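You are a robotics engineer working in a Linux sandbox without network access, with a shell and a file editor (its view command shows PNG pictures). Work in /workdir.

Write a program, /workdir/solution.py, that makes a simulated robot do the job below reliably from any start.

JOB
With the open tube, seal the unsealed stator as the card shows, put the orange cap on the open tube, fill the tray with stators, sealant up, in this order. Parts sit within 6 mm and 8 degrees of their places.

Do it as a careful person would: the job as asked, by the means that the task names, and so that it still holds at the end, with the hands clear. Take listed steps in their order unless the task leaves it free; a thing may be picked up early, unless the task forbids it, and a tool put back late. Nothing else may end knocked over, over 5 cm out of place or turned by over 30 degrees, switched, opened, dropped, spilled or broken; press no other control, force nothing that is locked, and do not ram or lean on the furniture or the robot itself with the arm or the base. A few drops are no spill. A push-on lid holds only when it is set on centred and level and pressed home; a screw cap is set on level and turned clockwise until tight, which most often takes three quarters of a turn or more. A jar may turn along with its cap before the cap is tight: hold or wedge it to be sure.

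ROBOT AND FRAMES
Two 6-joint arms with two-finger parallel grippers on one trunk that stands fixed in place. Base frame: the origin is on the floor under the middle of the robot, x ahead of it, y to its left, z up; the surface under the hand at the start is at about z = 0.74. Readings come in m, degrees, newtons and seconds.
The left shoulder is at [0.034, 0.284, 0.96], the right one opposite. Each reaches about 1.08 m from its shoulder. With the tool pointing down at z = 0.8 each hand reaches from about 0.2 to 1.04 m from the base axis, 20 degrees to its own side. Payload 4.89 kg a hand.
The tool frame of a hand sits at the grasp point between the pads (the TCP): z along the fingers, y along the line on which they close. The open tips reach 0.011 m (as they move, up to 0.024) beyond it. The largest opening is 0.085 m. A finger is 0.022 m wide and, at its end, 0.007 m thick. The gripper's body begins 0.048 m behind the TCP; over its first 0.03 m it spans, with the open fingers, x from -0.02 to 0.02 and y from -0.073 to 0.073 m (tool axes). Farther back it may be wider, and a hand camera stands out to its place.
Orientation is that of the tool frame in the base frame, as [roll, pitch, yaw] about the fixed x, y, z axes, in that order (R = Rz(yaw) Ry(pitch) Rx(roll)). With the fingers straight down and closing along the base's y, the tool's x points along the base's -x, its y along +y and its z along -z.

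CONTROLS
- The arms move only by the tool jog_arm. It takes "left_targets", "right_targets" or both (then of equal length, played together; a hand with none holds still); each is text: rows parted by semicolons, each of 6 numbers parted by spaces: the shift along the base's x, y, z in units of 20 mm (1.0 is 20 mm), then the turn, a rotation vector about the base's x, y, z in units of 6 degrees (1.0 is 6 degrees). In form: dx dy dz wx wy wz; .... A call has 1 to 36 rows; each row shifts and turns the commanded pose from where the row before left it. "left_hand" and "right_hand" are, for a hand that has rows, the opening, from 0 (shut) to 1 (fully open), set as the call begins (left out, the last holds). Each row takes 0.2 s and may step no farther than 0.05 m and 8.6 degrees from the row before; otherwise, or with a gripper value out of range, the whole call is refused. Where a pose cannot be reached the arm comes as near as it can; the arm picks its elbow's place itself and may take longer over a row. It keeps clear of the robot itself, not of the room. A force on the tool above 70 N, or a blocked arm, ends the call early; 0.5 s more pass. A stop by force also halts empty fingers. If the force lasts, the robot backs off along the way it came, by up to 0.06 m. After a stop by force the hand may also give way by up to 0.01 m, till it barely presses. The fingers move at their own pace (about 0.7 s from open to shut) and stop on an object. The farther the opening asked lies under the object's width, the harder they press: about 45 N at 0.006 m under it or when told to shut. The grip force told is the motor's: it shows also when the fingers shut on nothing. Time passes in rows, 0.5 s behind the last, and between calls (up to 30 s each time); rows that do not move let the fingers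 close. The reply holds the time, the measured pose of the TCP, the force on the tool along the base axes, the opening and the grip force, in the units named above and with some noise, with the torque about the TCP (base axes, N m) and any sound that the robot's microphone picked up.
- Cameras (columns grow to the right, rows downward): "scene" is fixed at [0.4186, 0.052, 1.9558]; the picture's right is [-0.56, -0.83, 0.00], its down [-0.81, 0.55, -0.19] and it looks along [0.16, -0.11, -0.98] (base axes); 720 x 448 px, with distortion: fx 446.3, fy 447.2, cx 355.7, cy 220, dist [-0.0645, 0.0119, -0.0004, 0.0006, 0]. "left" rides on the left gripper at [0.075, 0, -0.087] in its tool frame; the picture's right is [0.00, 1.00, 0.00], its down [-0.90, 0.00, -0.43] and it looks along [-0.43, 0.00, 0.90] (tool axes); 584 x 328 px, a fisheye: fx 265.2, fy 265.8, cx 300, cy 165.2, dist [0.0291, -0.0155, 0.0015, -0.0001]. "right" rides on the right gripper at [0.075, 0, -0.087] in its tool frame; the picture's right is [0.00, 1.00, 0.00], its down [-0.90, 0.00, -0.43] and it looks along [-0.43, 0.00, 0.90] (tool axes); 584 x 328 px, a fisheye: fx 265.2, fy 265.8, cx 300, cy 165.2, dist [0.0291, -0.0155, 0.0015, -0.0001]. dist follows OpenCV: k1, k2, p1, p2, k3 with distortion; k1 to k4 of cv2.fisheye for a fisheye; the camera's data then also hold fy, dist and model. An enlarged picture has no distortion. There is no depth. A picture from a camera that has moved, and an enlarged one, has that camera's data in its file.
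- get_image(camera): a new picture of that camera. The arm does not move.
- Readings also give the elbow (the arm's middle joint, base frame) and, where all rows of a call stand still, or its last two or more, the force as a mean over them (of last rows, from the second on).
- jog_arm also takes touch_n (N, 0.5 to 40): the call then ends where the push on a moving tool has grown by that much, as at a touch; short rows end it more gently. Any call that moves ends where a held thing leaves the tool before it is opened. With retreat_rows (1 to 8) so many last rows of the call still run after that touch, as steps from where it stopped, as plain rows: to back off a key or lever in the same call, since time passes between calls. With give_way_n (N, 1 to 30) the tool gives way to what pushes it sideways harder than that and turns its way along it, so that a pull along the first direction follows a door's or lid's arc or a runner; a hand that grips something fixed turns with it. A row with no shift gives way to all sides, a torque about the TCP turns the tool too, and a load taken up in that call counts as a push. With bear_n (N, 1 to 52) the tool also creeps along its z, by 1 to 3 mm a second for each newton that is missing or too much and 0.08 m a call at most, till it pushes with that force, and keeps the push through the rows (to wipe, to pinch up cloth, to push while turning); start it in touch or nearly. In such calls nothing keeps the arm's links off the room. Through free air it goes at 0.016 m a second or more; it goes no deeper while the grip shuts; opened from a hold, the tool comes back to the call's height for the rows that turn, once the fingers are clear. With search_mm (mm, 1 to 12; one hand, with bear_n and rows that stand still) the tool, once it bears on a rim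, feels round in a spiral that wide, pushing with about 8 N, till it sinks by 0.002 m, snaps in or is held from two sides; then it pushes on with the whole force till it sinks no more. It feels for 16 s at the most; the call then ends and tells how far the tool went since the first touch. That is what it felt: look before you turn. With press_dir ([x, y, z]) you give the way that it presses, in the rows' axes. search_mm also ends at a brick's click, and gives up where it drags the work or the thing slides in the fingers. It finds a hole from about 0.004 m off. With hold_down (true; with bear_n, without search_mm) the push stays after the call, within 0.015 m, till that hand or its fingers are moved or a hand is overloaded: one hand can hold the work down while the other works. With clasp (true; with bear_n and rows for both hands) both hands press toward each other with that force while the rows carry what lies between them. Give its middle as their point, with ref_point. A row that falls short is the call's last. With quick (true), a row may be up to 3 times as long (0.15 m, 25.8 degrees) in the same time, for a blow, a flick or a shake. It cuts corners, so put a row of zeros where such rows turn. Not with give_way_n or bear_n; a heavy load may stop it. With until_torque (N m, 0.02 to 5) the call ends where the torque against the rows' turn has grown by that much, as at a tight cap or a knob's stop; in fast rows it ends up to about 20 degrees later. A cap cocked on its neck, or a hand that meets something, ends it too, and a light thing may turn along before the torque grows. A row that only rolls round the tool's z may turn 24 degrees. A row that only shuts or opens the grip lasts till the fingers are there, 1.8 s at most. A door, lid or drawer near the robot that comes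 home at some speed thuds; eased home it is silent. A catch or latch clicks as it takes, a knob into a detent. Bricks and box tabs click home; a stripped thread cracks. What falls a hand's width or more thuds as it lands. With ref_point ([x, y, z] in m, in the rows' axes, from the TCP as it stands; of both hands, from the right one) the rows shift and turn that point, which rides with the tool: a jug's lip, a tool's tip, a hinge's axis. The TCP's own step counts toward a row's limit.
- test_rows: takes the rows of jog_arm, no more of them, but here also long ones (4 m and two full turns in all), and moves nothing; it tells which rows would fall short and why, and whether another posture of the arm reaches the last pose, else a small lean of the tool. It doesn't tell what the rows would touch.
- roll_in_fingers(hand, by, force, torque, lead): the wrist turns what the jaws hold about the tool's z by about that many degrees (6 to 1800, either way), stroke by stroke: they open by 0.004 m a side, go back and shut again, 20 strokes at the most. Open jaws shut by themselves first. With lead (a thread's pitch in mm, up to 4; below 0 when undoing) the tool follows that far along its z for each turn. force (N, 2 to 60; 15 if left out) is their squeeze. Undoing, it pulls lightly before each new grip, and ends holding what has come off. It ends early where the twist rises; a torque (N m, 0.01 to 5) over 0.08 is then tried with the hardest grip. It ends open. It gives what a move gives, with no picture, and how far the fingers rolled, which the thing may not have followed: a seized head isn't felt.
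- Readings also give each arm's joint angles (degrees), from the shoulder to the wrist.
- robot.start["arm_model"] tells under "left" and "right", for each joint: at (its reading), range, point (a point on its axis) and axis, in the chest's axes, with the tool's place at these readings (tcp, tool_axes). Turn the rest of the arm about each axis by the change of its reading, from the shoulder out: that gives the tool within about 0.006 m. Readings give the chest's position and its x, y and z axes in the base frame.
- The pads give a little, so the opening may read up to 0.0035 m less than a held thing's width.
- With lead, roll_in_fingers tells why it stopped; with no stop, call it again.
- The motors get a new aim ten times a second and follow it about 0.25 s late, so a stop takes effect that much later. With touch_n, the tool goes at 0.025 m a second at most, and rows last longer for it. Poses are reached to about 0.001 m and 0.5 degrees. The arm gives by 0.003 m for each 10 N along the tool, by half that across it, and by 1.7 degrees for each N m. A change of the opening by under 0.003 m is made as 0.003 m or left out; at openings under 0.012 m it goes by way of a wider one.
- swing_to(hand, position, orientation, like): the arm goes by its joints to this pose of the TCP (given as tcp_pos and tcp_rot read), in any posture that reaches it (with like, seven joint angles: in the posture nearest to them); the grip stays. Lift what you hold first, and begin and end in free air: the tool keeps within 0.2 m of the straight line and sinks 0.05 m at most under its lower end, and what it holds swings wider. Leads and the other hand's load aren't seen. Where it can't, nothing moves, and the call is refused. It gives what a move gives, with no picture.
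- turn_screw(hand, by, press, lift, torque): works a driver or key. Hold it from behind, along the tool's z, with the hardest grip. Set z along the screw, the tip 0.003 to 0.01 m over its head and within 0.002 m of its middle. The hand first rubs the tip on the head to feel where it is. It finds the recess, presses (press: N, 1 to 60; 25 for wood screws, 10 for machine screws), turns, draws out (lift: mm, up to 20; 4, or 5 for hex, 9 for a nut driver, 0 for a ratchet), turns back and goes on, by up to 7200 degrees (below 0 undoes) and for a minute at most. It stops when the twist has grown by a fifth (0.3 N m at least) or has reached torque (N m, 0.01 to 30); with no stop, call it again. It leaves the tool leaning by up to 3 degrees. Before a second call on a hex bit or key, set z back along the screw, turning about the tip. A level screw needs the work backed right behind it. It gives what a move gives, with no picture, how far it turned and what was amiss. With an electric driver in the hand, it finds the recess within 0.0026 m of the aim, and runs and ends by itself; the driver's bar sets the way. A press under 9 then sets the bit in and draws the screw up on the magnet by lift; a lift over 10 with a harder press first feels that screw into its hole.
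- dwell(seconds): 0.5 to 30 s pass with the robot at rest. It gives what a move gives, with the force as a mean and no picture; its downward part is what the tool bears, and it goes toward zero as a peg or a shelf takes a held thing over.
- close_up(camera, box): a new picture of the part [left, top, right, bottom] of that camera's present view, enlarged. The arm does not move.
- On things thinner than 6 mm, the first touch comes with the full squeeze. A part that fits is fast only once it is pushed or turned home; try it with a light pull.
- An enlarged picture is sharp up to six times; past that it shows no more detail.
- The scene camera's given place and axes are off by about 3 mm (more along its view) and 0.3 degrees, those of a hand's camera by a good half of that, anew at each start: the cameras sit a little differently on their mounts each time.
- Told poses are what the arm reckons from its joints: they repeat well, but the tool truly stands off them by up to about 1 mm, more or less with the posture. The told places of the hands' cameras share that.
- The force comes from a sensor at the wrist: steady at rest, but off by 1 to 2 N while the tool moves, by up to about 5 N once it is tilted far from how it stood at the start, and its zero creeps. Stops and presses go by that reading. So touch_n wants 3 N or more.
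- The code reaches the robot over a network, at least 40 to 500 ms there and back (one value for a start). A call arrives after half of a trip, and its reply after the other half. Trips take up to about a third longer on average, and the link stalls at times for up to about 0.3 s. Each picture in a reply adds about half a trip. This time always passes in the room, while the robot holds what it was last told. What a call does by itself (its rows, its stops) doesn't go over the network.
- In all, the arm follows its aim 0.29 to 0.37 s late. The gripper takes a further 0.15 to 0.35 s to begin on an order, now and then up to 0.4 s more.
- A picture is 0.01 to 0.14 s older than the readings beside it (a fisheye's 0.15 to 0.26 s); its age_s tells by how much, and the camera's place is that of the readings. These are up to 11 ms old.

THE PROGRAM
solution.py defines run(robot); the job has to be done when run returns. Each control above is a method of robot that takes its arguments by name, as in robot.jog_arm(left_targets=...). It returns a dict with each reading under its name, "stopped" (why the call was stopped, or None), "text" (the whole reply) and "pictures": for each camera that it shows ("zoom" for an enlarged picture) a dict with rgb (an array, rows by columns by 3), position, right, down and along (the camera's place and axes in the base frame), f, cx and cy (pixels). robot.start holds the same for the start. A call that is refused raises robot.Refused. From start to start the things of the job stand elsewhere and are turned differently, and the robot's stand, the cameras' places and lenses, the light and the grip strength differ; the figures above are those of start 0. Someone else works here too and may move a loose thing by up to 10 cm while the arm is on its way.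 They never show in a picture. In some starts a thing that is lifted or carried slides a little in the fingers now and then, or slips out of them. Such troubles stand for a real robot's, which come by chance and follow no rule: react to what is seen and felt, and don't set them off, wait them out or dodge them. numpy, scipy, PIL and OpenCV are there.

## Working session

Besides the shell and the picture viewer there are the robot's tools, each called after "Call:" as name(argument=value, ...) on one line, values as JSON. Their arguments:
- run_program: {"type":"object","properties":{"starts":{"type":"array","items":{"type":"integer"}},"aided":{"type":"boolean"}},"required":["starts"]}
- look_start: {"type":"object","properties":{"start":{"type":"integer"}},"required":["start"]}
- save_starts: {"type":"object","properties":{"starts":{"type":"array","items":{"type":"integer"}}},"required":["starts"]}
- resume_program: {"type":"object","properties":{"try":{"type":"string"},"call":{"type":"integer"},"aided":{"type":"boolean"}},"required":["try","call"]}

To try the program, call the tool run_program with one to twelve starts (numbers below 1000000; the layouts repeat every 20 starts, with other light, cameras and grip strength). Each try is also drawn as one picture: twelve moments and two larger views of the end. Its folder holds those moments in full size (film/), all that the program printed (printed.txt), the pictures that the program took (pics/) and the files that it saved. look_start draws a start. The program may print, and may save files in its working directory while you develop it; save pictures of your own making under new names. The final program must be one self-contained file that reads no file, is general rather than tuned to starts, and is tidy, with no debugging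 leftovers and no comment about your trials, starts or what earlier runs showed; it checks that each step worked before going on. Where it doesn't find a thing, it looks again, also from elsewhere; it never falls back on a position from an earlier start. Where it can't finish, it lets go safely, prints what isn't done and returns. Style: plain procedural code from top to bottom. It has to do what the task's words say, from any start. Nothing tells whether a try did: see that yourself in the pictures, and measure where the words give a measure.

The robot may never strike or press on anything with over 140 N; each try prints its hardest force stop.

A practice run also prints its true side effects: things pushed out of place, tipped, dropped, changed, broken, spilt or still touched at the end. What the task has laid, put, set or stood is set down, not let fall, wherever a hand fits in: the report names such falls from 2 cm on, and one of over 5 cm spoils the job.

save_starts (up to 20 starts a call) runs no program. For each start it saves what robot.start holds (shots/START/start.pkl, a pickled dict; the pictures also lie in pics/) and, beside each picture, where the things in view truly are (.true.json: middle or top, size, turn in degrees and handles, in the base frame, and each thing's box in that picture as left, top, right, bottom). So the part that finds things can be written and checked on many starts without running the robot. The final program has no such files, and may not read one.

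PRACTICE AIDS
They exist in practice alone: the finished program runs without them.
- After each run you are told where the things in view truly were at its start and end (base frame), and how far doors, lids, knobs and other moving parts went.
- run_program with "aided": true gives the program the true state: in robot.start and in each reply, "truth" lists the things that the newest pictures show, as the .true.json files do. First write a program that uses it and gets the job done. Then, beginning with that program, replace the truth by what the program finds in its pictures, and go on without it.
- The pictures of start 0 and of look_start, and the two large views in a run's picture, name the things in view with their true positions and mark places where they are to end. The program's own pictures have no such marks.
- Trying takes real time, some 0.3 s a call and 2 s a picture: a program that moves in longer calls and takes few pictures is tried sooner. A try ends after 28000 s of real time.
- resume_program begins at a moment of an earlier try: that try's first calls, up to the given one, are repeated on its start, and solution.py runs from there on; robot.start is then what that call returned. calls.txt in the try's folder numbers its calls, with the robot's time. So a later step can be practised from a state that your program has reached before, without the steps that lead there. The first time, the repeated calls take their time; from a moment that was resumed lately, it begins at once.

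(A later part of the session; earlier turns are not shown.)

View /tmp/m.png

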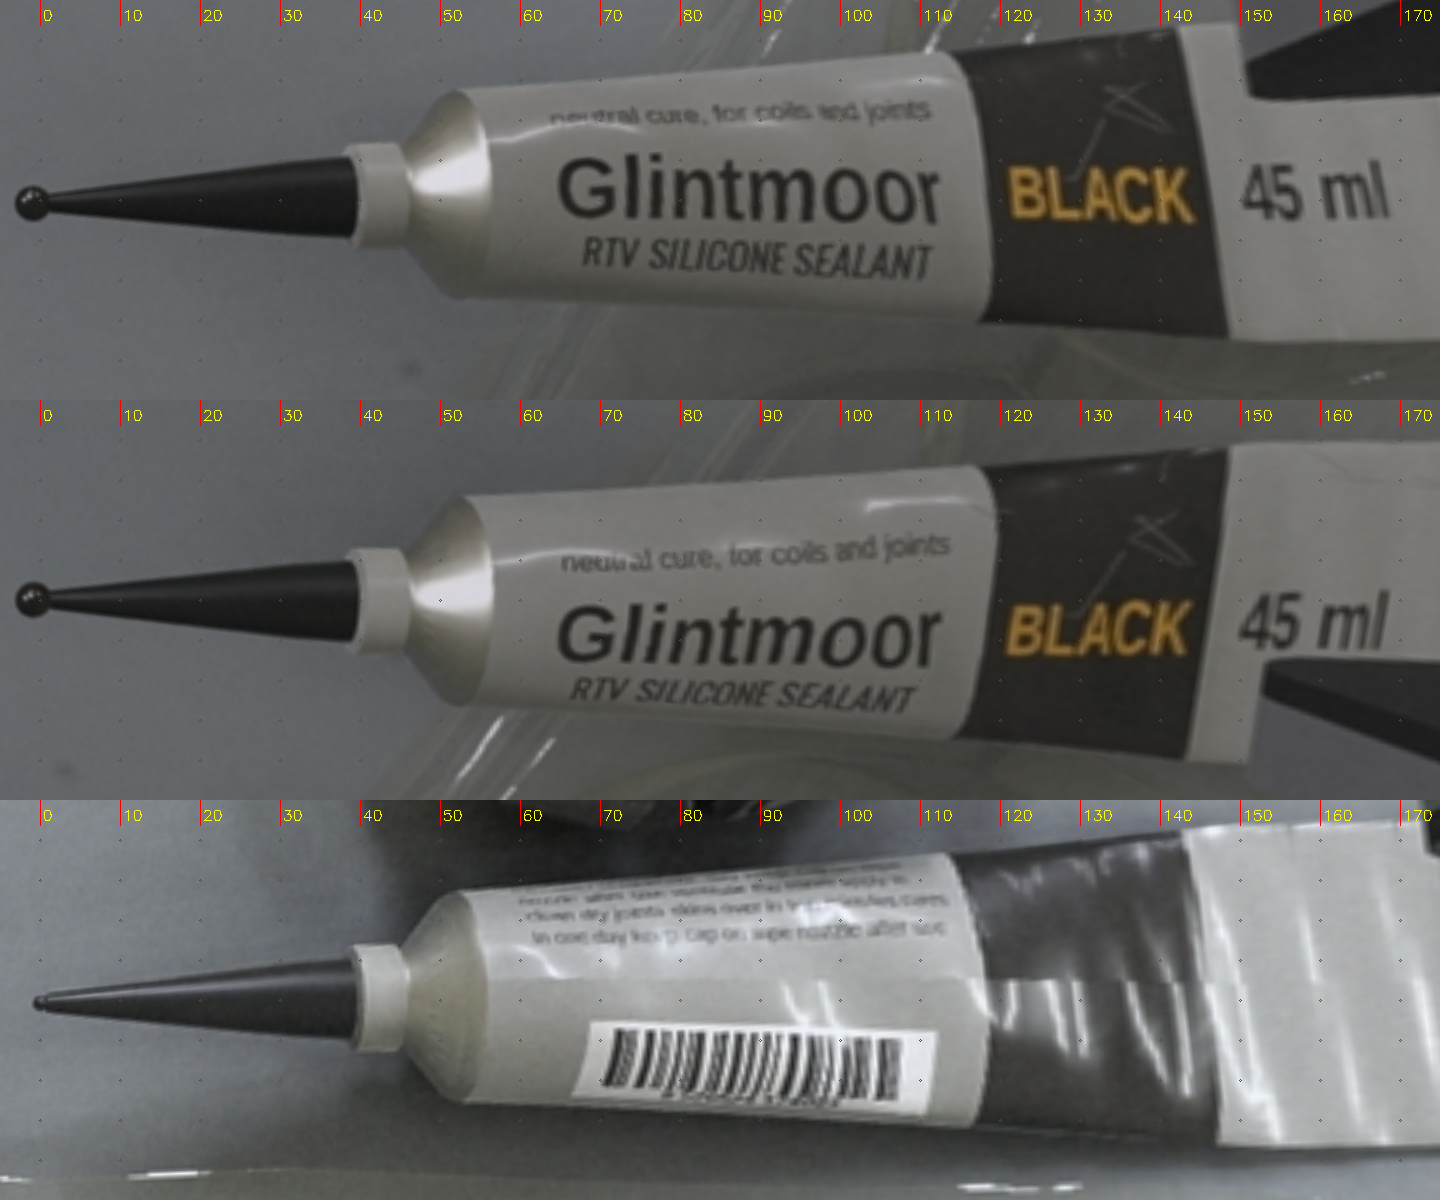

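```bash
cd /workdir; cat dev/build.sh; wc -l dev/parts/*; cat dev/parts/p1.py dev/parts/p2a.py
```

```text
#!/bin/sh
cd /workdir; cat dev/parts/p1.py dev/parts/p2?.py dev/parts/p3?.py "$@" > solution.py; python3 -c "import ast;ast.parse(open('solution.py').read())"; wc -l solution.py
  151 dev/parts/p1.py
  131 dev/parts/p2a.py
   67 dev/parts/p2b.py
  132 dev/parts/p2c.py
  140 dev/parts/p3a.py
  218 dev/parts/p3b.py
  139 dev/parts/p3c.py
  150 dev/parts/p3d.py
 1128 total
"""Seal the bare stator's eight joints, cap the tube, and fill the tray with twelve stators."""
from types import SimpleNamespace

import cv2
import numpy as np
from scipy.spatial.transform import Rotation

UP = np.array([0.0, 0.0, 1.0])
STILL = "0 0 0 0 0 0"
OPEN = 0.085
BASES = {"left": np.array([0.06, 0.42]), "right": np.array([0.06, -0.42])}
MOUNT = np.array([0.075, 0.0, -0.087])  # a hand's camera in its tool frame
WRIST = 0.242  # from the TCP back to the middle of the wrist
TABLE = 0.74
TRAY = np.array([0.1865, 0.226, 0.027])  # half length, half width and height of its outline
POCKETS = np.array([[x, y, 0.001] for x in (-0.12, 0, 0.12) for y in (-0.165, -0.055, 0.055, 0.165)])
# The card's red spots: radius (mm), angle from the tape, and the height (mm) at which a bead takes.
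JOINTS = [(22.6, 160.0, 22.6), (22.6, 204.8, 22.6), (20.6, -33.9, 24.5), (20.6, 38.8, 24.5),
          (20.6, 60.8, 24.5), (22.0, 140.5, 22.2), (22.0, 228.0, 22.2), (22.0, 183.3, 22.2)]
BEAD = 27  # cubic millimetres that cover a joint
FLOW = 7.5  # cubic millimetres that a short squeeze gives for each newton past the tube's firmness

world = SimpleNamespace()


# Geometry

def heading(angle):
    return np.array([np.cos(np.radians(angle)), np.sin(np.radians(angle)), 0.0])


def bearing(vector):
    return np.degrees(np.arctan2(vector[1], vector[0]))


def wrap(angle, around=0.0):
    return around + (angle - around + 180) % 360 - 180


def apart(one, other):
    """Distance as seen from above."""
    return np.linalg.norm(np.asarray(one)[..., :2] - np.asarray(other)[..., :2], axis=-1)


def at_height(place, height):
    return np.r_[place[:2], height]


def attitude(yaw, tilt):
    """Tool axes: fingers down and leaning toward the bearing yaw by tilt, with the camera behind them."""
    return Rotation.from_euler("ZY", [yaw, 180 - tilt], degrees=True).as_matrix()


# Arms

def reading(hand, name):
    return np.array(world.readings[f"{hand}_{name}"], float)


def tool(hand):
    axes = Rotation.from_euler("xyz", reading(hand, "tcp_rot"), degrees=True).as_matrix()
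    return reading(hand, "tcp_pos"), axes


def stance(hand):
    """Yaw and tilt of the tool; the yaw counts whole turns of the wrist."""
    axes, joints = tool(hand)[1], reading(hand, "joint angles")
    twist = joints[6] - joints[0] if hand == "left" else joints[0] - joints[6]
    yaw = wrap(bearing(axes[:, 1]) - 90, twist)
    return yaw, np.degrees(np.arctan2(axes[:, 2] @ heading(yaw), -axes[2, 2]))


def holds(hand):
    return reading(hand, "gripper_force") > 2.5 and reading(hand, "width") > 0.005


def jog(hand, rows, opening=None, **guards):
    """Play the rows; tell whether they ran to their end."""
    if opening is not None:
        guards[f"{hand}_hand"] = float(np.clip(opening / OPEN, 0, 1))
    world.readings = world.robot.jog_arm(**{f"{hand}_targets": ";".join(rows)}, **guards)
    return not world.readings["stopped"]


def row(shift, turn=(0.0, 0.0, 0.0)):
    return " ".join(f"{value:.5f}" for value in np.r_[np.divide(shift, 0.02), np.degrees(turn) / 6])


def wall_margin(hand, place, yaw, tilt):
    """How much nearer to the wall on the right the forearm and the camera might come."""
    axes = attitude(yaw, tilt)
    wrist = place - WRIST * axes[:, 2]
    way = bearing(wrist[:2] - BASES[hand]) - np.degrees(np.arcsin(min(0.134 / apart(wrist, BASES[hand]), 1)))
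    forearm = wrist + 0.19 * heading(way - 90) - 0.1 * heading(way)
    return min(forearm[1], (place + axes @ MOUNT)[1] - 0.02) - world.wall - 0.025


def move(hand, place, yaw=None, tilt=None, opening=None, step=0.035, **guards):
    """Take the TCP to a place, straight unless the wall is near, and let it settle; tell whether it got there."""
    start, axes = tool(hand)
    first = np.array(stance(hand))
    last = np.array([first[0] if yaw is None else yaw, first[1] if tilt is None else tilt])
    count = int(max(np.linalg.norm(place - start) / step, np.linalg.norm(last - first) / 7)) + 1
    places, stances = np.linspace(start, place, count + 1), np.linspace(first, last, count + 1)
    margins = np.array([wall_margin(hand, point, *angles) for point, angles in zip(places, stances)])
    places[:, 1] += np.maximum(min(0, margins[0], margins[-1]) - margins, 0)
    rows = []
    for shift, angles in zip(np.diff(places, axis=0), stances[1:]):
        following = attitude(*angles)
        rows.append(row(shift, Rotation.from_matrix(following @ axes.T).as_rotvec()))
        axes = following
    rows += [STILL] * 2
    ran = all(jog(hand, rows[i:i + 36], opening, **guards) for i in range(0, len(rows), 36))
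    return ran and np.linalg.norm(tool(hand)[0] - place) < 0.005


def lower(hand, place, force=4):
    """Go the last bit slowly, stopping at a touch."""
    return move(hand, place, step=0.005, touch_n=force)


def rise(hand, height):
    tcp = tool(hand)[0]
    return tcp[2] > height or move(hand, at_height(tcp, height))


def grip(hand, opening):
    jog(hand, [STILL], opening)


def pause(seconds):
    world.readings = world.robot.dwell(seconds=seconds)


def park(hand):
    rise(hand, TABLE + 0.13)
    move(hand, np.array([0.42, 0.5 if hand == "left" else world.wall + 0.27, TABLE + 0.34]), 0, 0, OPEN)


# Pictures

def project(view, points):
    """Pixels at which a picture shows points of the base frame."""
    x, y, z = np.moveaxis((points - view["position"]) @ view["axes"], -1, 0)
    radius = np.hypot(x, y) + 1e-12
    if view.get("model") == "fisheye":
        angle = np.arctan2(radius, z)
        scale = angle * np.polyval([*view["dist"][::-1], 1], angle ** 2) / radius
    else:
        scale = 1 / np.maximum(z, 1e-6)
    return np.stack([view["f"] * x * scale + view["cx"], view.get("fy", view["f"]) * y * scale + view["cy"]], -1)


def develop(picture):
    """A picture with its camera's axes and its three channels, all free of the exposure."""
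    red, green, blue = np.moveaxis(picture["rgb"].astype(np.float32) + 8, -1, 0)
    return dict(picture, position=np.array(picture["position"], float),
                axes=np.column_stack([picture["right"], picture["down"], picture["along"]]),
                light=np.log(red + green + blue), yellow=np.log((red + green) / 2 / blue), orange=np.log(red / green))


def photo(hand, place=None, radius=None):
    """A picture from a hand's camera, whole or enlarged around a place."""
    tcp, axes = tool(hand)
    if place is None:
        picture = world.robot.get_image(camera=hand)["pictures"][hand]
    else:
        lens, local = world.lens[hand], (place - tcp) @ axes
        half = np.clip(lens["f"] * radius / np.linalg.norm(local - MOUNT), 24, 150)
        middle = np.clip(project(lens, local), half, np.subtract(lens["light"].shape[::-1], half))
        box = [int(edge) for edge in np.r_[middle - half, middle + half]]
        picture = world.robot.close_up(camera=hand, box=box)["pictures"]["zoom"]
    view = develop(picture)
    view["position"] += axes @ world.mount_error[hand]
    return view


def look_down(hand, spot, tilt=-25):
    """A wide view from high over a spot, or from as near to that as the arm reaches."""
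    sideways = (-0.1, 0.55) if hand == "left" else (world.wall + 0.25, 0.05)
    eye = np.array([np.clip(spot[0], 0.42, 0.75), np.clip(spot[1], *sideways), TABLE + 0.43])
    tcp = eye - attitude(0, tilt) @ MOUNT
    stretch = (tcp - WRIST * attitude(0, tilt)[:, 2])[:2] - BASES[hand]
    tcp[:2] -= stretch * max(0, 1 - 0.8 / np.linalg.norm(stretch))
    rise(hand, TABLE + 0.12)
    move(hand, tcp, 0, tilt)
    return photo(hand)


def outlooks(hand, spot):
    """Wide views of a spot, each from somewhere else."""
    for shift in ((0.05, 0), (0.2, 0.08), (-0.05, -0.15), (-0.05, 0.18), (0.25, -0.18), (0.3, 0.25)):
        yield look_down(hand, spot[:2] + shift)


def sample(view, channel, points, blur=0.0):
    """A channel's values at points of the base frame, smoothed over blur; NaN outside the picture."""
    image = view[channel]
    sigma = blur * view["f"] / np.linalg.norm(points.reshape(-1, 3)[0] - view["position"])
    if sigma > 0.4:
        image = cv2.GaussianBlur(image, (0, 0), sigma)
    pixels = project(view, points).astype(np.float32).reshape(-1, points.shape[-2], 2)
    return cv2.remap(image, pixels, None, cv2.INTER_LINEAR, borderValue=np.nan).reshape(points.shape[:-1])


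def polar(radius, angle, height):
    """Points in metres, from radii and heights in millimetres and angles in degrees."""
    radius, angle, height = np.broadcast_arrays(radius, np.radians(angle), height)
    return np.stack([radius * np.cos(angle), radius * np.sin(angle), height], -1).reshape(-1, 3) / 1000


def unit(vectors):
    return vectors / np.linalg.norm(vectors, axis=-1, keepdims=True)


def frame(poses, eye=None):
    """Axes of a thing. A pose is x, y, z, then the yaw and the lean about the base's x and y.

    A round thing's pose ends with its axis instead: that is its z, and its x faces the eye.
    """
    if eye is not None:
        along = unit(poses[..., 3:])
        sideways = unit(np.cross(along, eye - poses[..., :3]))
        return np.stack([np.cross(sideways, along), sideways, along], -1)
    lean = Rotation.from_rotvec(np.radians(poses[..., [4, 5, 5]] * [1, 1, 0]))
    return (lean * Rotation.from_rotvec(np.radians(poses[..., 3:4]) * UP)).as_matrix()


def placed(poses, points, eye=None):
    return poses[..., None, :3] + points @ np.swapaxes(frame(poses, eye), -1, -2)


def likeness(views, model, poses, scale):
    """How well the pictures show a model at each pose, from -1 to 1.

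    A model lists pairs of points, the first higher than the second in a channel by about some contrast.
    """
    total = weights = 0.0
    for channel, high, low, contrast, weight in model(1000 * scale):
        for view in views:
            points = placed(poses, np.vstack([high, low]), view["position"] if model in ROUND else None)
            values = sample(view, channel, points, scale / 2)
            steps = np.nan_to_num(values[..., :len(high)] - values[..., len(high):]) / contrast
            total = total + weight * np.mean(steps / (1 + np.abs(steps)), -1)
            weights += weight
    return total / weights


def scatter(centre, reach, count):
    """Poses strewn evenly around one."""
    return centre + np.multiply(reach, np.random.default_rng(0).uniform(-1, 1, (count, len(centre))))


def fit(views, model, seeds, spread, scale, finest, count=300):
    """Breed the best poses, in ever smaller steps and ever finer detail; give the best and its likeness."""
    dice = np.random.default_rng(0)
    poses, spread = np.atleast_2d(seeds), np.array(spread, float)
    for _ in range(16):
        poses = poses[np.argsort(-likeness(views, model, poses, scale))[:count // 15]]
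        parents, aunts, uncles = poses[dice.integers(len(poses), size=(3, count))]
        poses = np.vstack([poses, parents + 0.5 * (aunts - uncles) * dice.integers(2, size=(count, 1))
                           + spread * dice.normal(size=parents.shape) * dice.random((count, 1))])
        if model in ROUND:
            poses[:, 3:] = unit(poses[:, 3:])
        spread, scale = spread * 0.8, max(finest, scale * 0.8)
    scores = likeness(views, model, poses, finest)
    return poses[np.argmax(scores)], scores.max()


def plan(centre, reach, cells):
    """A level square of points."""
    steps = np.linspace(-reach, reach, cells)
    return centre + np.stack(np.meshgrid(steps, steps, 0, indexing="ij"), -1)[:, :, 0]


def patches(view, centre, reach, level):
    """Points and area of each patch on a level square that is yellower than the bench by that much."""
    grid = plan(centre, reach, 500)
    mask = np.nan_to_num(sample(view, "yellow", grid), nan=-9) > np.median(view["yellow"]) + level
    count, labels = cv2.connectedComponents(mask.astype(np.uint8))
    points, labels = grid[mask], labels[mask]
    return [(points[labels == label], np.sum(labels == label) * (reach / 250) ** 2) for label in range(1, count)]
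```

```bash
cd /workdir; cat dev/parts/p2b.py dev/parts/p2c.py
```

```text
# What the things look like; gap is the fineness of detail in millimetres

def blot_model(gap):
    """A stator from afar: a dark disc with a yellow tape."""
    around, tape = np.arange(0, 360, 10), np.linspace(-14, 14, 5)
    return [("light", polar(45 + gap, around, 13), polar(33, around, 20), 0.5, min(1.5, gap / 2)),
            ("yellow", polar(33, tape, 25 - tape ** 2 / 50), polar(33, tape + 180, 25), 0.5, 1)]


def on_poles(along, across, height):
    """Points on each of the seven poles without tape."""
    along, across = np.broadcast_arrays(along, across)
    angles = np.degrees(np.arctan2(across, along)) + np.arange(45, 360, 45)[:, None]
    return polar(np.hypot(along, across), angles, height)


def stator_model(gap):
    """A stator from near: also the hub's bright ring, the poles' shoes, and their pale squares with a dot in each."""
    twice, (x, y) = np.arange(0, 720, 15), np.array([[1, 0, -1, 0], [0, 1, 0, -1]])
    beside = 14.9 + np.where(twice < 360, -1, 1) * (0.8 + 1.4 * gap)
    pairs = [("light", polar(14.9 + gap / 4, twice, 21), polar(beside, twice, 21), 0.5, 1),
             ("light", on_poles(37, [-14, 14], 20), on_poles(37, [-8, 8], 20), 0.5, 1),
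             ("light", on_poles(40.7 + gap, [-5, 0, 5], 25), on_poles(38, [-5, 0, 5], 25), 0.5, 1),
             ("light", on_poles(31.3 + 1.8 * x, 1.8 * y, 23.6), on_poles(31.3, np.zeros(4), 23.6), 0.3, 1.5),
             ("light", on_poles(31.3 + 2 * x, 2 * y, 23.6), on_poles(31.3 + 3.5 * x, 3.5 * y, 23.6), 0.3, 1.5)]
    return blot_model(gap) + pairs[:5 if gap < 1.5 else 3]


def tray_model(gap):
    """The clear tray is yellower than the bench, most so along its rim."""
    runs = np.linspace(-0.95, 0.95, 25)
    rim = np.array([point for side in (-1, 1) for run in runs for point in ([side, run, 1], [run, side, 1])])
    outward = np.trunc(rim) * [1, 1, 0] * (1 + gap) / 1000
    return [("yellow", rim * TRAY - outward, rim * TRAY + outward, 0.05, 1)]


def flanks(radii, heights, offset):
    return polar(np.maximum(np.tile(radii, 2) + offset, 0), np.repeat([90, -90], len(radii)), np.tile(heights, 2))


def nozzle_model(gap):
    """The tube's dark cone, from the drop at its tip to the white neck."""
    run, front = np.linspace(4, 34, 16), np.linspace(-45, 45, 5)
    radii = 1.08 + 0.1125 * run
    return [("light", flanks(radii, run, 0.2 + gap), flanks(radii, run, -0.2 - gap), 0.5, 2),
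            ("light", polar(5.2 + gap, front, 38.2 + gap), polar(5, front, 37.9 - gap), 0.5, 1)]


def tube_model(gap):
    """The nozzle, and the black band near the tail."""
    across = np.tile([-10, -7, 7, 10], 2)
    ends, outward = np.repeat([116, 140], 4), np.repeat([-1, 1], 4) * (3 + gap)
    band = [polar(np.hypot(across, 6), np.degrees(np.arctan2(across, 6)), ends + side * outward) for side in (1, -1)]
    return nozzle_model(gap) + [("light", *band, 0.5, 1.5)]


def cap_model(gap):
    """The orange cap, from its mouth up."""
    run, front = np.r_[np.linspace(1.5, 7, 6), np.linspace(12, 38, 8)], np.linspace(-60, 60, 7)
    radii = np.where(run < 9, 7, np.interp(run, [9, 40], [5.75, 3.5]))
    return [("yellow", flanks(radii, run, -0.2 - gap), flanks(radii, run, 0.2 + gap), 0.5, 2),
            ("yellow", polar(7, front, 0.2 + gap), polar(7, front, -0.2 - gap), 0.5, 1)]


ROUND = (nozzle_model, tube_model, cap_model)


# Finding things in pictures

def fit_stator(view, guess, reach, rise=0.0, lean=0.0):
    """The pose of the stator near a guess, and its likeness."""
    seeds = scatter(np.r_[guess[:3], 0, 0, 0], [reach, reach, rise, 180, lean, lean], 20000 if lean else 4000)
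    spread = np.array([0.003, 0.003, min(rise, 0.005), 15, min(lean, 8), min(lean, 8)])
    pose, _ = fit([view], stator_model, seeds, spread, 0.003, 0.0003, 600)
    return fit([view], stator_model, pose, spread / 4, 0.0005, 0.0003)


def flat_fit(view, pose):
    """The pose of a stator that lies flat very near a known pose, and its likeness."""
    seeds = scatter(np.r_[at_height(pose, TABLE), pose[3], 0, 0], [0.004, 0.004, 0, 6, 0, 0], 1500)
    return fit([view], stator_model, seeds, [0.001, 0.001, 0, 2, 0, 0], 0.0008, 0.0003)


def free_fit(view, pose):
    """A stator's pose refined in all six of its freedoms, and its likeness."""
    return fit([view], stator_model, pose, [0.001, 0.001, 0.003, 2, 3, 3], 0.001, 0.0003)


def sight_stator(view, guess, reach):
    """The pose and likeness of a stator near a guess: flat on the bench, unless it clearly is raised or leans."""
    flat = fit_stator(view, at_height(guess, TABLE), reach)
    best = free_fit(view, flat[0])
    for height, steepest in ((0.034, 20), (0.018, 40), (0.025, 60)):
        if best[1] < 0.47:
            raised = fit_stator(view, at_height(guess, TABLE + height), 0.035, 0.012, steepest)
            best = raised if raised[1] > best[1] else best
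    return flat if flat[1] > best[1] - 0.05 else best


def hub(pose):
    return placed(pose, 0.021 * UP[None])[0]


def lean(pose):
    return np.hypot(pose[4], pose[5])


def bare_joints(view, pose):
    """How many of a stator's joints still shine."""
    around = plan(np.zeros(3), 0.001, 5).reshape(-1, 3)
    radii, angles, _ = np.transpose(JOINTS)
    joints = sample(view, "light", placed(pose, polar(radii, angles, 22.5))[:, None] + around)
    plastic = sample(view, "light", placed(pose, polar(23, [85, 95, 245, 255], 21))[:, None] + around)
    return np.sum(np.median(joints, 1) > np.median(plastic) + 0.7)


def change(before, after, joint):
    """The share of a joint's near surroundings that looks different in the second picture."""
    rings = joint + polar(np.r_[0.5:3.6:0.5, 10:17][:, None], np.arange(0, 360, 10), 0)
    near, far = np.split(sample(after, "light", rings, 0.0003) - sample(before, "light", rings, 0.0003), 2)
    return np.mean(np.abs(near - np.nanmedian(far)) > 0.12)


def fit_tray(view, guess):
    seeds = scatter(np.r_[guess[:2], TABLE, 0, 0, 0], [0.16, 0.16, 0, 30, 0, 0], 10000)
    return fit([view], tray_model, seeds, [0.01, 0.01, 0, 3, 0, 0], 0.015, 0.0015)


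def yellow_spots(view, level):
    found = patches(view, at_height(view["position"], TABLE + 0.02), 0.45, level)
    return [points.mean(0) for points, area in found if 30e-6 < area < 1200e-6]


def spot_stators(view):
    """Places in a wide view where a tape may belong to a stator, each with its likeness."""
    found = []
    for tape in yellow_spots(view, 0.7):
        seeds = [np.r_[at_height(tape - 0.033 * heading(yaw), TABLE), yaw, 0, 0] for yaw in range(0, 360, 10)]
        pose, score = fit([view], blot_model, seeds, [0.004, 0.004, 0, 8, 0, 0], 0.005, 0.004, 60)
        found.append((pose[:3], score))
    return found


def lying(tip, yaw):
    """The pose of a tube on the bench with its tail toward yaw."""
    return np.r_[at_height(tip, TABLE + 0.0193), heading(yaw) - 0.105 * UP]


def spot_tube(view, guess):
    """The pose of the lying tube in a wide view, sought by the yellow word on its band and around a guess."""
    seeds = [lying(word - 0.128 * heading(yaw), yaw) for word in yellow_spots(view, 0.25) for yaw in range(0, 360, 3)]
    seeds += [lying(pose, pose[2]) for pose in scatter(np.r_[guess[:2], 0], [0.1, 0.1, 180], 20000)]
    return fit([view], tube_model, seeds[:32000], [0.004, 0.004, 0, 0.03, 0.03, 0], 0.004, 0.0015, 600)


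def fit_tube(views, guess):
    """The pose and likeness of the tube near a guess, even if it rests on something."""
    seeds = scatter(lying(guess, bearing(guess[3:])), [0.03, 0.03, 0, 0.15, 0.15, 0], 10000)
    pose, _ = fit(views[:1], tube_model, seeds, [0.002, 0.002, 0, 0.02, 0.02, 0], 0.003, 0.001)
    ends = pose[:3] + np.outer([0, 0.13], pose[3:])
    lifts = scatter(np.array([0.08, 0.08]), 0.14, 4000)[..., None]
    tips, tails = np.moveaxis(ends + lifts * (views[0]["position"] - ends), 1, 0)
    return fit(views, tube_model, np.hstack([tips, unit(tails - tips)]), [0.002, 0.002, 0.002, 0.02, 0.02, 0.02],
               0.002, 0.0005, 600)


def spot_caps(view, guess, reach):
    """The points of each orange patch that has a cap's size, the nearest to the guess first."""
    found = [points for points, area in patches(view, at_height(guess, TABLE + 0.01), reach, 0.5)
             if 70e-6 < area < 900e-6
             and 0.26 < np.median(sample(view, "orange", points[:, None])) - np.median(view["orange"]) < 0.6]
    return sorted(found, key=lambda points: apart(points.mean(0), guess))


def spot_wall(view):
    """The y at which the bench ends at the wall on the right, and how clearly the colour changes there."""
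    below = view["position"] + 0.25 * view["axes"][:, 2]
    grid = plan(at_height(below - [0, 0.35, 0], TABLE), 0.3, 301)[75:-75]
    steps = 0.0
    for channel in ("yellow", "orange"):
        values = sample(view, channel, grid, 0.002)
        steps = steps + np.abs(np.median(np.nan_to_num(values[:, 6:] - values[:, :-6]), 0))
    return grid[0, 3 + np.argmax(steps), 1], steps.max()


def bead_volume(view, pose):
    """Cubic millimetres of the round bead at the nozzle's tip."""
    radii, sinks, sides = (values.reshape(-1, 1) for values in np.meshgrid(
        np.arange(0.8, 3.5, 0.04), np.linspace(-1.5, 0.7, 31), np.linspace(-0.5, 0.5, 7)))
    arc = np.radians(np.linspace(-110, 110, 23))
    brightness = []
    for reach in (radii + 0.2, radii - 0.2):
        across, along = sides + reach * np.sin(arc), radii * sinks - reach * np.cos(arc)
        points = placed(pose, polar(across, 90, along), view["position"]).reshape(len(radii), -1, 3)
        brightness.append(sample(view, "light", points, 0.00005))
    best = np.argmax(np.mean(np.minimum(np.nan_to_num(brightness[0] - brightness[1]), 0.6), 1))
    return 4.19 * radii[best, 0] ** 3
```

```bash
cd /workdir; cat dev/parts/p3a.py dev/parts/p3b.py
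```

```text
# Getting to know the place

def get_bearings(robot):
    """Note how the cameras sit on the hands, and find the wall, the tray and the row of things before it."""
    world.robot, world.readings = robot, robot.start
    world.lens, world.mount_error, world.seated = {}, {}, set()
    for hand in BASES:
        view, (tcp, axes) = develop(robot.start["pictures"][hand]), tool(hand)
        world.lens[hand] = dict(view, position=(view["position"] - tcp) @ axes, axes=axes.T @ view["axes"])
        world.mount_error[hand] = np.zeros(3)
    world.wall, clearness = spot_wall(develop(robot.start["pictures"]["right"]))
    for tilt in (-10, -25):
        if clearness < 0.05:
            move("right", tool("right")[0] + 0.04 * UP, 0, tilt)
            world.wall, clearness = spot_wall(photo("right"))
    if clearness < 0.05:
        raise RuntimeError("the end of the bench was not found")
    world.tray = np.r_[(tool("left")[0] + tool("right")[0]) / 2 + [0.1, 0, 0], 0, 0, 0]
    park("left")
    see_tray("right")


def see_tray(hand):
    """Find where the tray stands now; give the wide view."""
    side = 1 if hand == "left" else -1
    for shift in ((-0.08, 0.1), (-0.08, 0.1), (0, 0), (-0.16, 0.04), (0.06, 0.16), (-0.1, -0.1)):
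        guess = world.tray
        view = look_down(hand, guess[:2] + np.multiply(shift, [1, side]), -12)
        pose, score = fit_tray(view, guess)
        if score > 0.27:
            world.tray = pose
            if apart(pose, guess) < 0.06:
                return view
    raise RuntimeError("the tray was not found")


def on_tray(place, margin):
    return np.all(np.abs((place - world.tray[:3]) @ frame(world.tray))[:2] < TRAY[:2] + margin)


def strain(hand, place, yaw, tilt):
    """How ill a stance suits a place: by the arm's reach and twist, the wall, and the card behind the tray."""
    wrist = place - WRIST * attitude(yaw, tilt)[:, 2]
    twist = abs(yaw - bearing(wrist[:2] - BASES[hand]))
    excess = [apart(wrist, BASES[hand]) - 0.88, -3 * wall_margin(hand, place, yaw, tilt),
              wrist[0] - world.tray[0] - 0.16, (twist - 135) / 500, (tilt - 20) / 200]
    return 1000 * np.maximum(excess, 0).sum() + abs(tilt) + tilt / 10 + twist / 30


def pocket_stance(hand, pocket, tilt):
    """Strain, yaw and lowest TCP height for a pocket; fingers go deeper where they lie toward other pockets."""
    options = []
    for turn in (-90, 0, 90):
        roomy = abs(POCKETS[pocket, 0 if turn else 1]) < 0.1
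        yaw, height = world.tray[3] + turn, TABLE + (0.0365 if roomy else 0.0435) + 0.00017 * abs(tilt)
        options.append((strain(hand, placed(world.tray, POCKETS)[pocket], yaw, tilt) + 5 * (not roomy), yaw, height))
    return min(options)


def plan_grasp(hand, pose, others=(), pocket=None):
    """Yaw and tilt for taking a stator, and the tilt at which the hand will then hold it level."""
    normal = frame(pose)[:, 2] if lean(pose) > 8 else UP
    yaws = (bearing(normal), bearing(-normal)) if lean(pose) > 8 else range(-135, 136, 15)
    skews = {skew: abs(skew) if pocket is None else pocket_stance(hand, pocket, skew)[0] for skew in range(-33, 25, 3)}
    options = []
    for yaw in yaws:
        square = np.degrees(np.arctan2(-normal @ heading(yaw), normal[2]))
        bother = abs(yaw - stance(hand)[0]) / 20
        for finger in hub(pose) + np.outer([-0.047, 0.047], heading(yaw + 90)):
            bother += sum(2000 * max(0, 0.058 - apart(finger, other)) for other in others)
            bother += 10 * sum(on_tray(finger, margin) for margin in (0.005, 0.012, 0.02))
        options += [(strain(hand, hub(pose), yaw, square + skew) + cost + bother, yaw, square + skew, skew)
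                    for skew, cost in skews.items()]
    return min(options)[1:]


def inspect(hand, place, others=(), pocket=None):
    """Hover over a stator and look closely; give its pose and the picture, or None for a pose."""
    pose = np.r_[at_height(place, TABLE), 0, 0, 0]
    for _ in range(3):
        yaw, tilt, _ = plan_grasp(hand, pose, others, pocket)
        move(hand, hub(pose) - 0.11 * attitude(yaw, tilt)[:, 2], yaw, tilt, OPEN)
        view, guess = photo(hand, hub(pose), 0.075), pose
        pose, score = sight_stator(view, guess, 0.03)
        if score > 0.42 and apart(hub(pose), hub(guess)) < 0.02 and apart(pose[4:], guess[4:]) < 10:
            return pose, view
        if score < 0.23:
            break
    return None, view


def find_stator(guess, wanted):
    """With the right hand, the pose of the stator nearest to a guess whose close picture is as wanted."""
    tried = []
    for view in outlooks("right", guess):
        places = [place for place, score in spot_stators(view) if score > 0.45 and apart(place, guess) < 0.25]
        for place in sorted(places, key=lambda place: apart(place, guess)):
            if all(apart(place, other) > 0.02 for other in tried):
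                pose, close = inspect("right", place)
                if pose is not None and wanted(close, pose):
                    return pose
                if pose is not None:
                    tried.append(pose)
    raise RuntimeError("the unsealed stator was not found")


def calibrate(hand, pose):
    """Correct a camera's place on its hand by three looks at a stator on the bench; tell whether they agree."""
    equations, targets = [], []
    for yaw in (-90, 0, 90):
        move(hand, hub(pose) + 0.11 * UP, yaw, 0)
        view = photo(hand, hub(pose), 0.05)
        found, score = free_fit(view, fit_stator(view, at_height(pose, TABLE), 0.01)[0])
        if score < 0.5:
            return False
        equations.append(np.hstack([tool(hand)[1], -np.eye(3)[:, :2]]))
        targets.append((TABLE + 0.021) * UP - hub(found))
    equations, targets = np.vstack(equations), np.concatenate(targets)
    solution = np.linalg.lstsq(equations, targets, rcond=None)[0]
    if np.abs(equations @ solution - targets).max() > 0.002:
        return False
    world.mount_error[hand] += solution[:3]
    pose[:2] = solution[3:]
    return True


def find_unsealed():
    """Find the stator with bare joints, and calibrate both cameras on it."""
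    pose, waiting = world.tray - [0.28, 0, 0, 0, 0, 0], ["right", "left"]
    for _ in range(4):
        pose = find_stator(pose, lambda view, found: bare_joints(view, found) >= 3)
        if "right" in waiting and calibrate("right", pose):
            waiting.remove("right")
        park("right")
        if "right" not in waiting and calibrate("left", pose):
            return pose
        park("left")
    raise RuntimeError("the cameras could not be calibrated")


# The tube

def tail_yaw(pose):
    """The tube's bearing, counted as the left wrist can turn to it."""
    return wrap(bearing(pose[3:]), -15)


def nozzle():
    """The pose of the tube in the left hand: its tip, and the way to its tail."""
    tcp, axes = tool("left")
    return np.r_[tcp + axes @ world.held[:3], axes @ world.held[3:]]


def note_nozzle(pose):
    tcp, axes = tool("left")
    world.held = np.r_[(pose[:3] - tcp) @ axes, unit(pose[3:]) @ axes]


def point_nozzle(tip, yaw, elevation, **how):
    """Take the held tube's tip to a place, with its tail toward yaw and its nozzle raised by the elevation."""
    tilt = np.degrees(np.arctan2(-world.held[3], -world.held[5])) - 90 - elevation
    return move("left", tip - attitude(yaw, tilt) @ world.held[:3], yaw, tilt, **how) and holds("left")


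def watch(place):
    """Aim the right camera at a place from the side."""
    move("right", place + 0.233 * (UP - heading(120)) - attitude(120, 20) @ MOUNT, 120, 20)


def glance(guess):
    """The nozzle's pose at a guess's height and the volume of its bead, by the left camera; or two Nones."""
    view = photo("left", guess[:3] + 0.018 * guess[3:], 0.032)
    seeds = scatter(guess, [0.008, 0.008, 0, 0.1, 0.1, 0], 3000)
    pose, score = fit([view], nozzle_model, seeds, [0.001, 0.001, 0, 0.01, 0.01, 0], 0.001, 0.0002)
    return (pose, bead_volume(view, pose)) if score > 0.33 else (None, None)


def see_nozzle(shift=0.0):
    """Measure the held nozzle with both cameras, the right one's place mended by a shift; give its bead, or None."""
    guess = nozzle()
    views = [photo(hand, guess[:3] + 0.018 * guess[3:], 0.035) for hand in BASES]
    views[1]["position"] += shift
    seeds = scatter(guess, [0.008, 0.008, 0.008, 0.15, 0.15, 0.15], 10000)
    pose, score = fit(views, nozzle_model, seeds, [0.001, 0.001, 0.001, 0.02, 0.02, 0.02], 0.002, 0.0002, 600)
    if score < 0.33:
        return None
    note_nozzle(pose)
    return bead_volume(views[0], pose)


def find_tube():
    """The pose of the tube, from two places close above it."""
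    for view in outlooks("left", world.tube):
        pose, score = spot_tube(view, world.tube)
        if score < 0.35:
            continue
        middle, yaw, views = pose[:3] + 0.085 * pose[3:], tail_yaw(pose), []
        for side in (-0.04, 0.04):
            move("left", at_height(middle, TABLE + 0.18) + side * heading(yaw + 90), yaw, 0, 0.045)
            views.append(photo("left", middle, 0.11))
        pose, score = fit_tube(views, pose)
        if score > 0.42:
            return pose
    raise RuntimeError("the tube was not found")


def fetch_tube(pose):
    """Take the tube from where it has fallen across something, and lay it where it was at first."""
    tcp = pose[:3] + 0.0785 * pose[3:] + 0.016 * UP
    if move("left", tcp + 0.04 * UP, tail_yaw(pose), 0):
        lower("left", tcp)
        note_nozzle(pose)
        if lift_tube() and rise("left", TABLE + 0.1):
            point_nozzle(world.tube_home[:3] + 0.07 * UP, tail_yaw(world.tube_home), 6)
        lay_tube()


def straddle_tube(tilt):
    """Bring the open left fingers around the lying tube's body at this tilt; give the volume of its bead."""
    for _ in range(10):
        close = np.linalg.norm(tool("left")[0] - world.tube[:3] - 0.08 * world.tube[3:]) < 0.03
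        pose, volume = glance(world.tube) if close else (None, None)
        if pose is None:
            grip("left", 0.045)
            pose = find_tube()
            if world.tube_home is None:
                world.tube_home = lying(pose, tail_yaw(pose))
            if pose[2] + 0.08 * pose[5] > TABLE + 0.017:
                fetch_tube(pose)
                continue
        yaw = tail_yaw(pose)
        world.tube = lying(pose, yaw)
        body = at_height(pose[:3] + 0.0785 * heading(yaw), TABLE + 0.011)
        tcp = body - (0.0145 + max(0, tilt) / 1e4) * attitude(yaw, tilt)[:, 2] + max(0, -tilt) / 1.2e4 * UP
        if volume is None:
            move("left", tcp + 0.04 * UP, yaw, tilt)
        elif np.linalg.norm(tool("left")[0] - tcp) < 0.0025 and np.allclose(stance("left"), (yaw, tilt), atol=3):
            note_nozzle(world.tube)
            return volume
        move("left", tcp, yaw, tilt, step=0.005, touch_n=4)
    raise RuntimeError("the tube could not be reached")


def close_on_tube(wanted, least=0.0024):
    """Close on the tube with about the wanted force; give the force felt, and learn how far the tube gives.

    The jaws would dent it on their way to an opening just under its width, so they are always asked for less.
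    """
    opening = world.girth - max(0.001 + wanted * world.give, least)
    grip("left", opening)
    force = reading("left", "gripper_force")
    if 2.5 < force < 25:
        world.girth = reading("left", "width")
        world.give = 0.3 * world.give + 0.7 * (world.girth - opening - 0.001) / force
    else:
        world.girth -= 0.0015
    return force


def lift_tube():
    """Lift the straddled tube in a grip too light to make it flow; tell whether it is held."""
    for attempt in range(10):
        if 4.5 < close_on_tube(6.8, 0.0024 - 0.0001 * min(attempt, 3)) < 9.3 + 0.15 * attempt:
            return rise("left", tool("left")[0][2] + 0.03) and holds("left")
        grip("left", 0.036)
    return False


def lay_tube():
    """Lay the tube, if it is still held, where it was at first, and open the fingers."""
    tip, yaw = world.tube_home[:3], tail_yaw(world.tube_home)
    if holds("left") and point_nozzle(tip + 0.03 * UP, yaw, 6):
        point_nozzle(tip, yaw, 6, step=0.004, touch_n=3)
    world.tube = lying(nozzle(), tail_yaw(nozzle()))
    grip("left", 0.045)


# Sealing

def draw_bead():
    """Squeeze the lying tube in pulses until a bead for one joint hangs at its tip."""
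    volume = straddle_tube(-40)
    for _ in range(12):
        if volume > BEAD:
            return
        force = close_on_tube(world.firmness + (1.3 * BEAD - volume) / FLOW)
        grip("left", 0.036)
        before, volume = volume, straddle_tube(-40)
        firmness = force - (volume - before) / FLOW
        if force < 25 and (volume - before > 4 or firmness > world.firmness):
            world.firmness = np.clip((world.firmness + firmness) / 2, 7, 15)
    raise RuntimeError("no sealant comes out")


def touch_joint(joint):
    """Ease the tip down from over a joint and back; tell whether the pictures show a bead on the joint."""
    before = photo("left", joint, 0.016)
    for height in (0.009, 0.006, 0.0045, 0.0035, 0.0026, 0.0018, 0.0011, 0.0005, 0.0):
        jog("left", [row((joint + height * UP - nozzle()[:3]) * [0.5, 0.5, 0.85])])
    pause(2)
    point_nozzle(joint + 0.016 * UP, 30, -56)
    return change(before, photo("left", joint, 0.016), joint) > 0.45


def dab(stator, witnessed, joint):
    """Set the held tube's bead on a joint; give how far that counts as sealing it, or None if the stator has moved.

    A bead that has left the nozzle but does not show, as among its neighbours, counts by half.
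    """
    track = world.tube_home[:3] + np.outer(np.arange(0, 0.17, 0.01), world.tube_home[3:])
    station = at_height(min(track, key=lambda place: abs(apart(place, stator) - 0.1)), TABLE + 0.04)
    volume = point_nozzle(station, 30, -56) and see_nozzle((stator - witnessed)[:3])
    if not (volume and volume > 0.7 * BEAD and point_nozzle(joint + 0.016 * UP, 30, -56)):
        return 0
    found, score = flat_fit(photo("right", hub(stator), 0.045), witnessed)
    if score < 0.3 or apart(found, witnessed) > 0.0015 or abs(wrap(found[3] - witnessed[3])) > 3:
        point_nozzle(station, 30, -56)
        return None
    shows = touch_joint(joint)
    left_over = glance(nozzle())[1] if point_nozzle(station, 30, -56) else None
    gone = left_over is not None and volume - left_over > 0.65 * BEAD
    return gone * (1 if shows else 0.5)


def seal_joints(stator, bare):
    """Put a bead on each joint in the list and strike it off; stop early if the stator has moved."""
    watch(hub(stator))
    move("left", hub(stator) + 0.039 * heading(30) + 0.098 * UP, 30, 22)
    sightings = [flat_fit(photo(hand, hub(stator), 0.045), stator) for hand in BASES]
    (stator, _), (witnessed, _) = sightings
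    misses = sealed = 0
    while bare and misses < 4 and min(score for _, score in sightings) > 0.3:
        draw_bead()
        joint = placed(stator, polar(*bare[0]))[0] - 0.0005 * misses * UP
        gain = lift_tube() and dab(stator, witnessed, joint)
        lay_tube()
        if gain is None:
            return
        misses, sealed = misses + 1, sealed + gain
        if sealed >= 1:
            bare.pop(0)
            misses = sealed = 0


def seal_stator():
    world.stator = find_unsealed()
    world.tube, world.tube_home = lying(world.stator[:3] + [0, 0.1, 0], 90), None
    world.girth, world.give, world.firmness = 0.0293, 0.00017, 10.3
    bare = list(JOINTS)
    for _ in range(5):
        seal_joints(world.stator, bare)
        park("left")
        if not bare:
            return
        world.stator = find_stator(world.stator, lambda view, found: True)
    raise RuntimeError(f"{len(bare)} joints are still bare")
```

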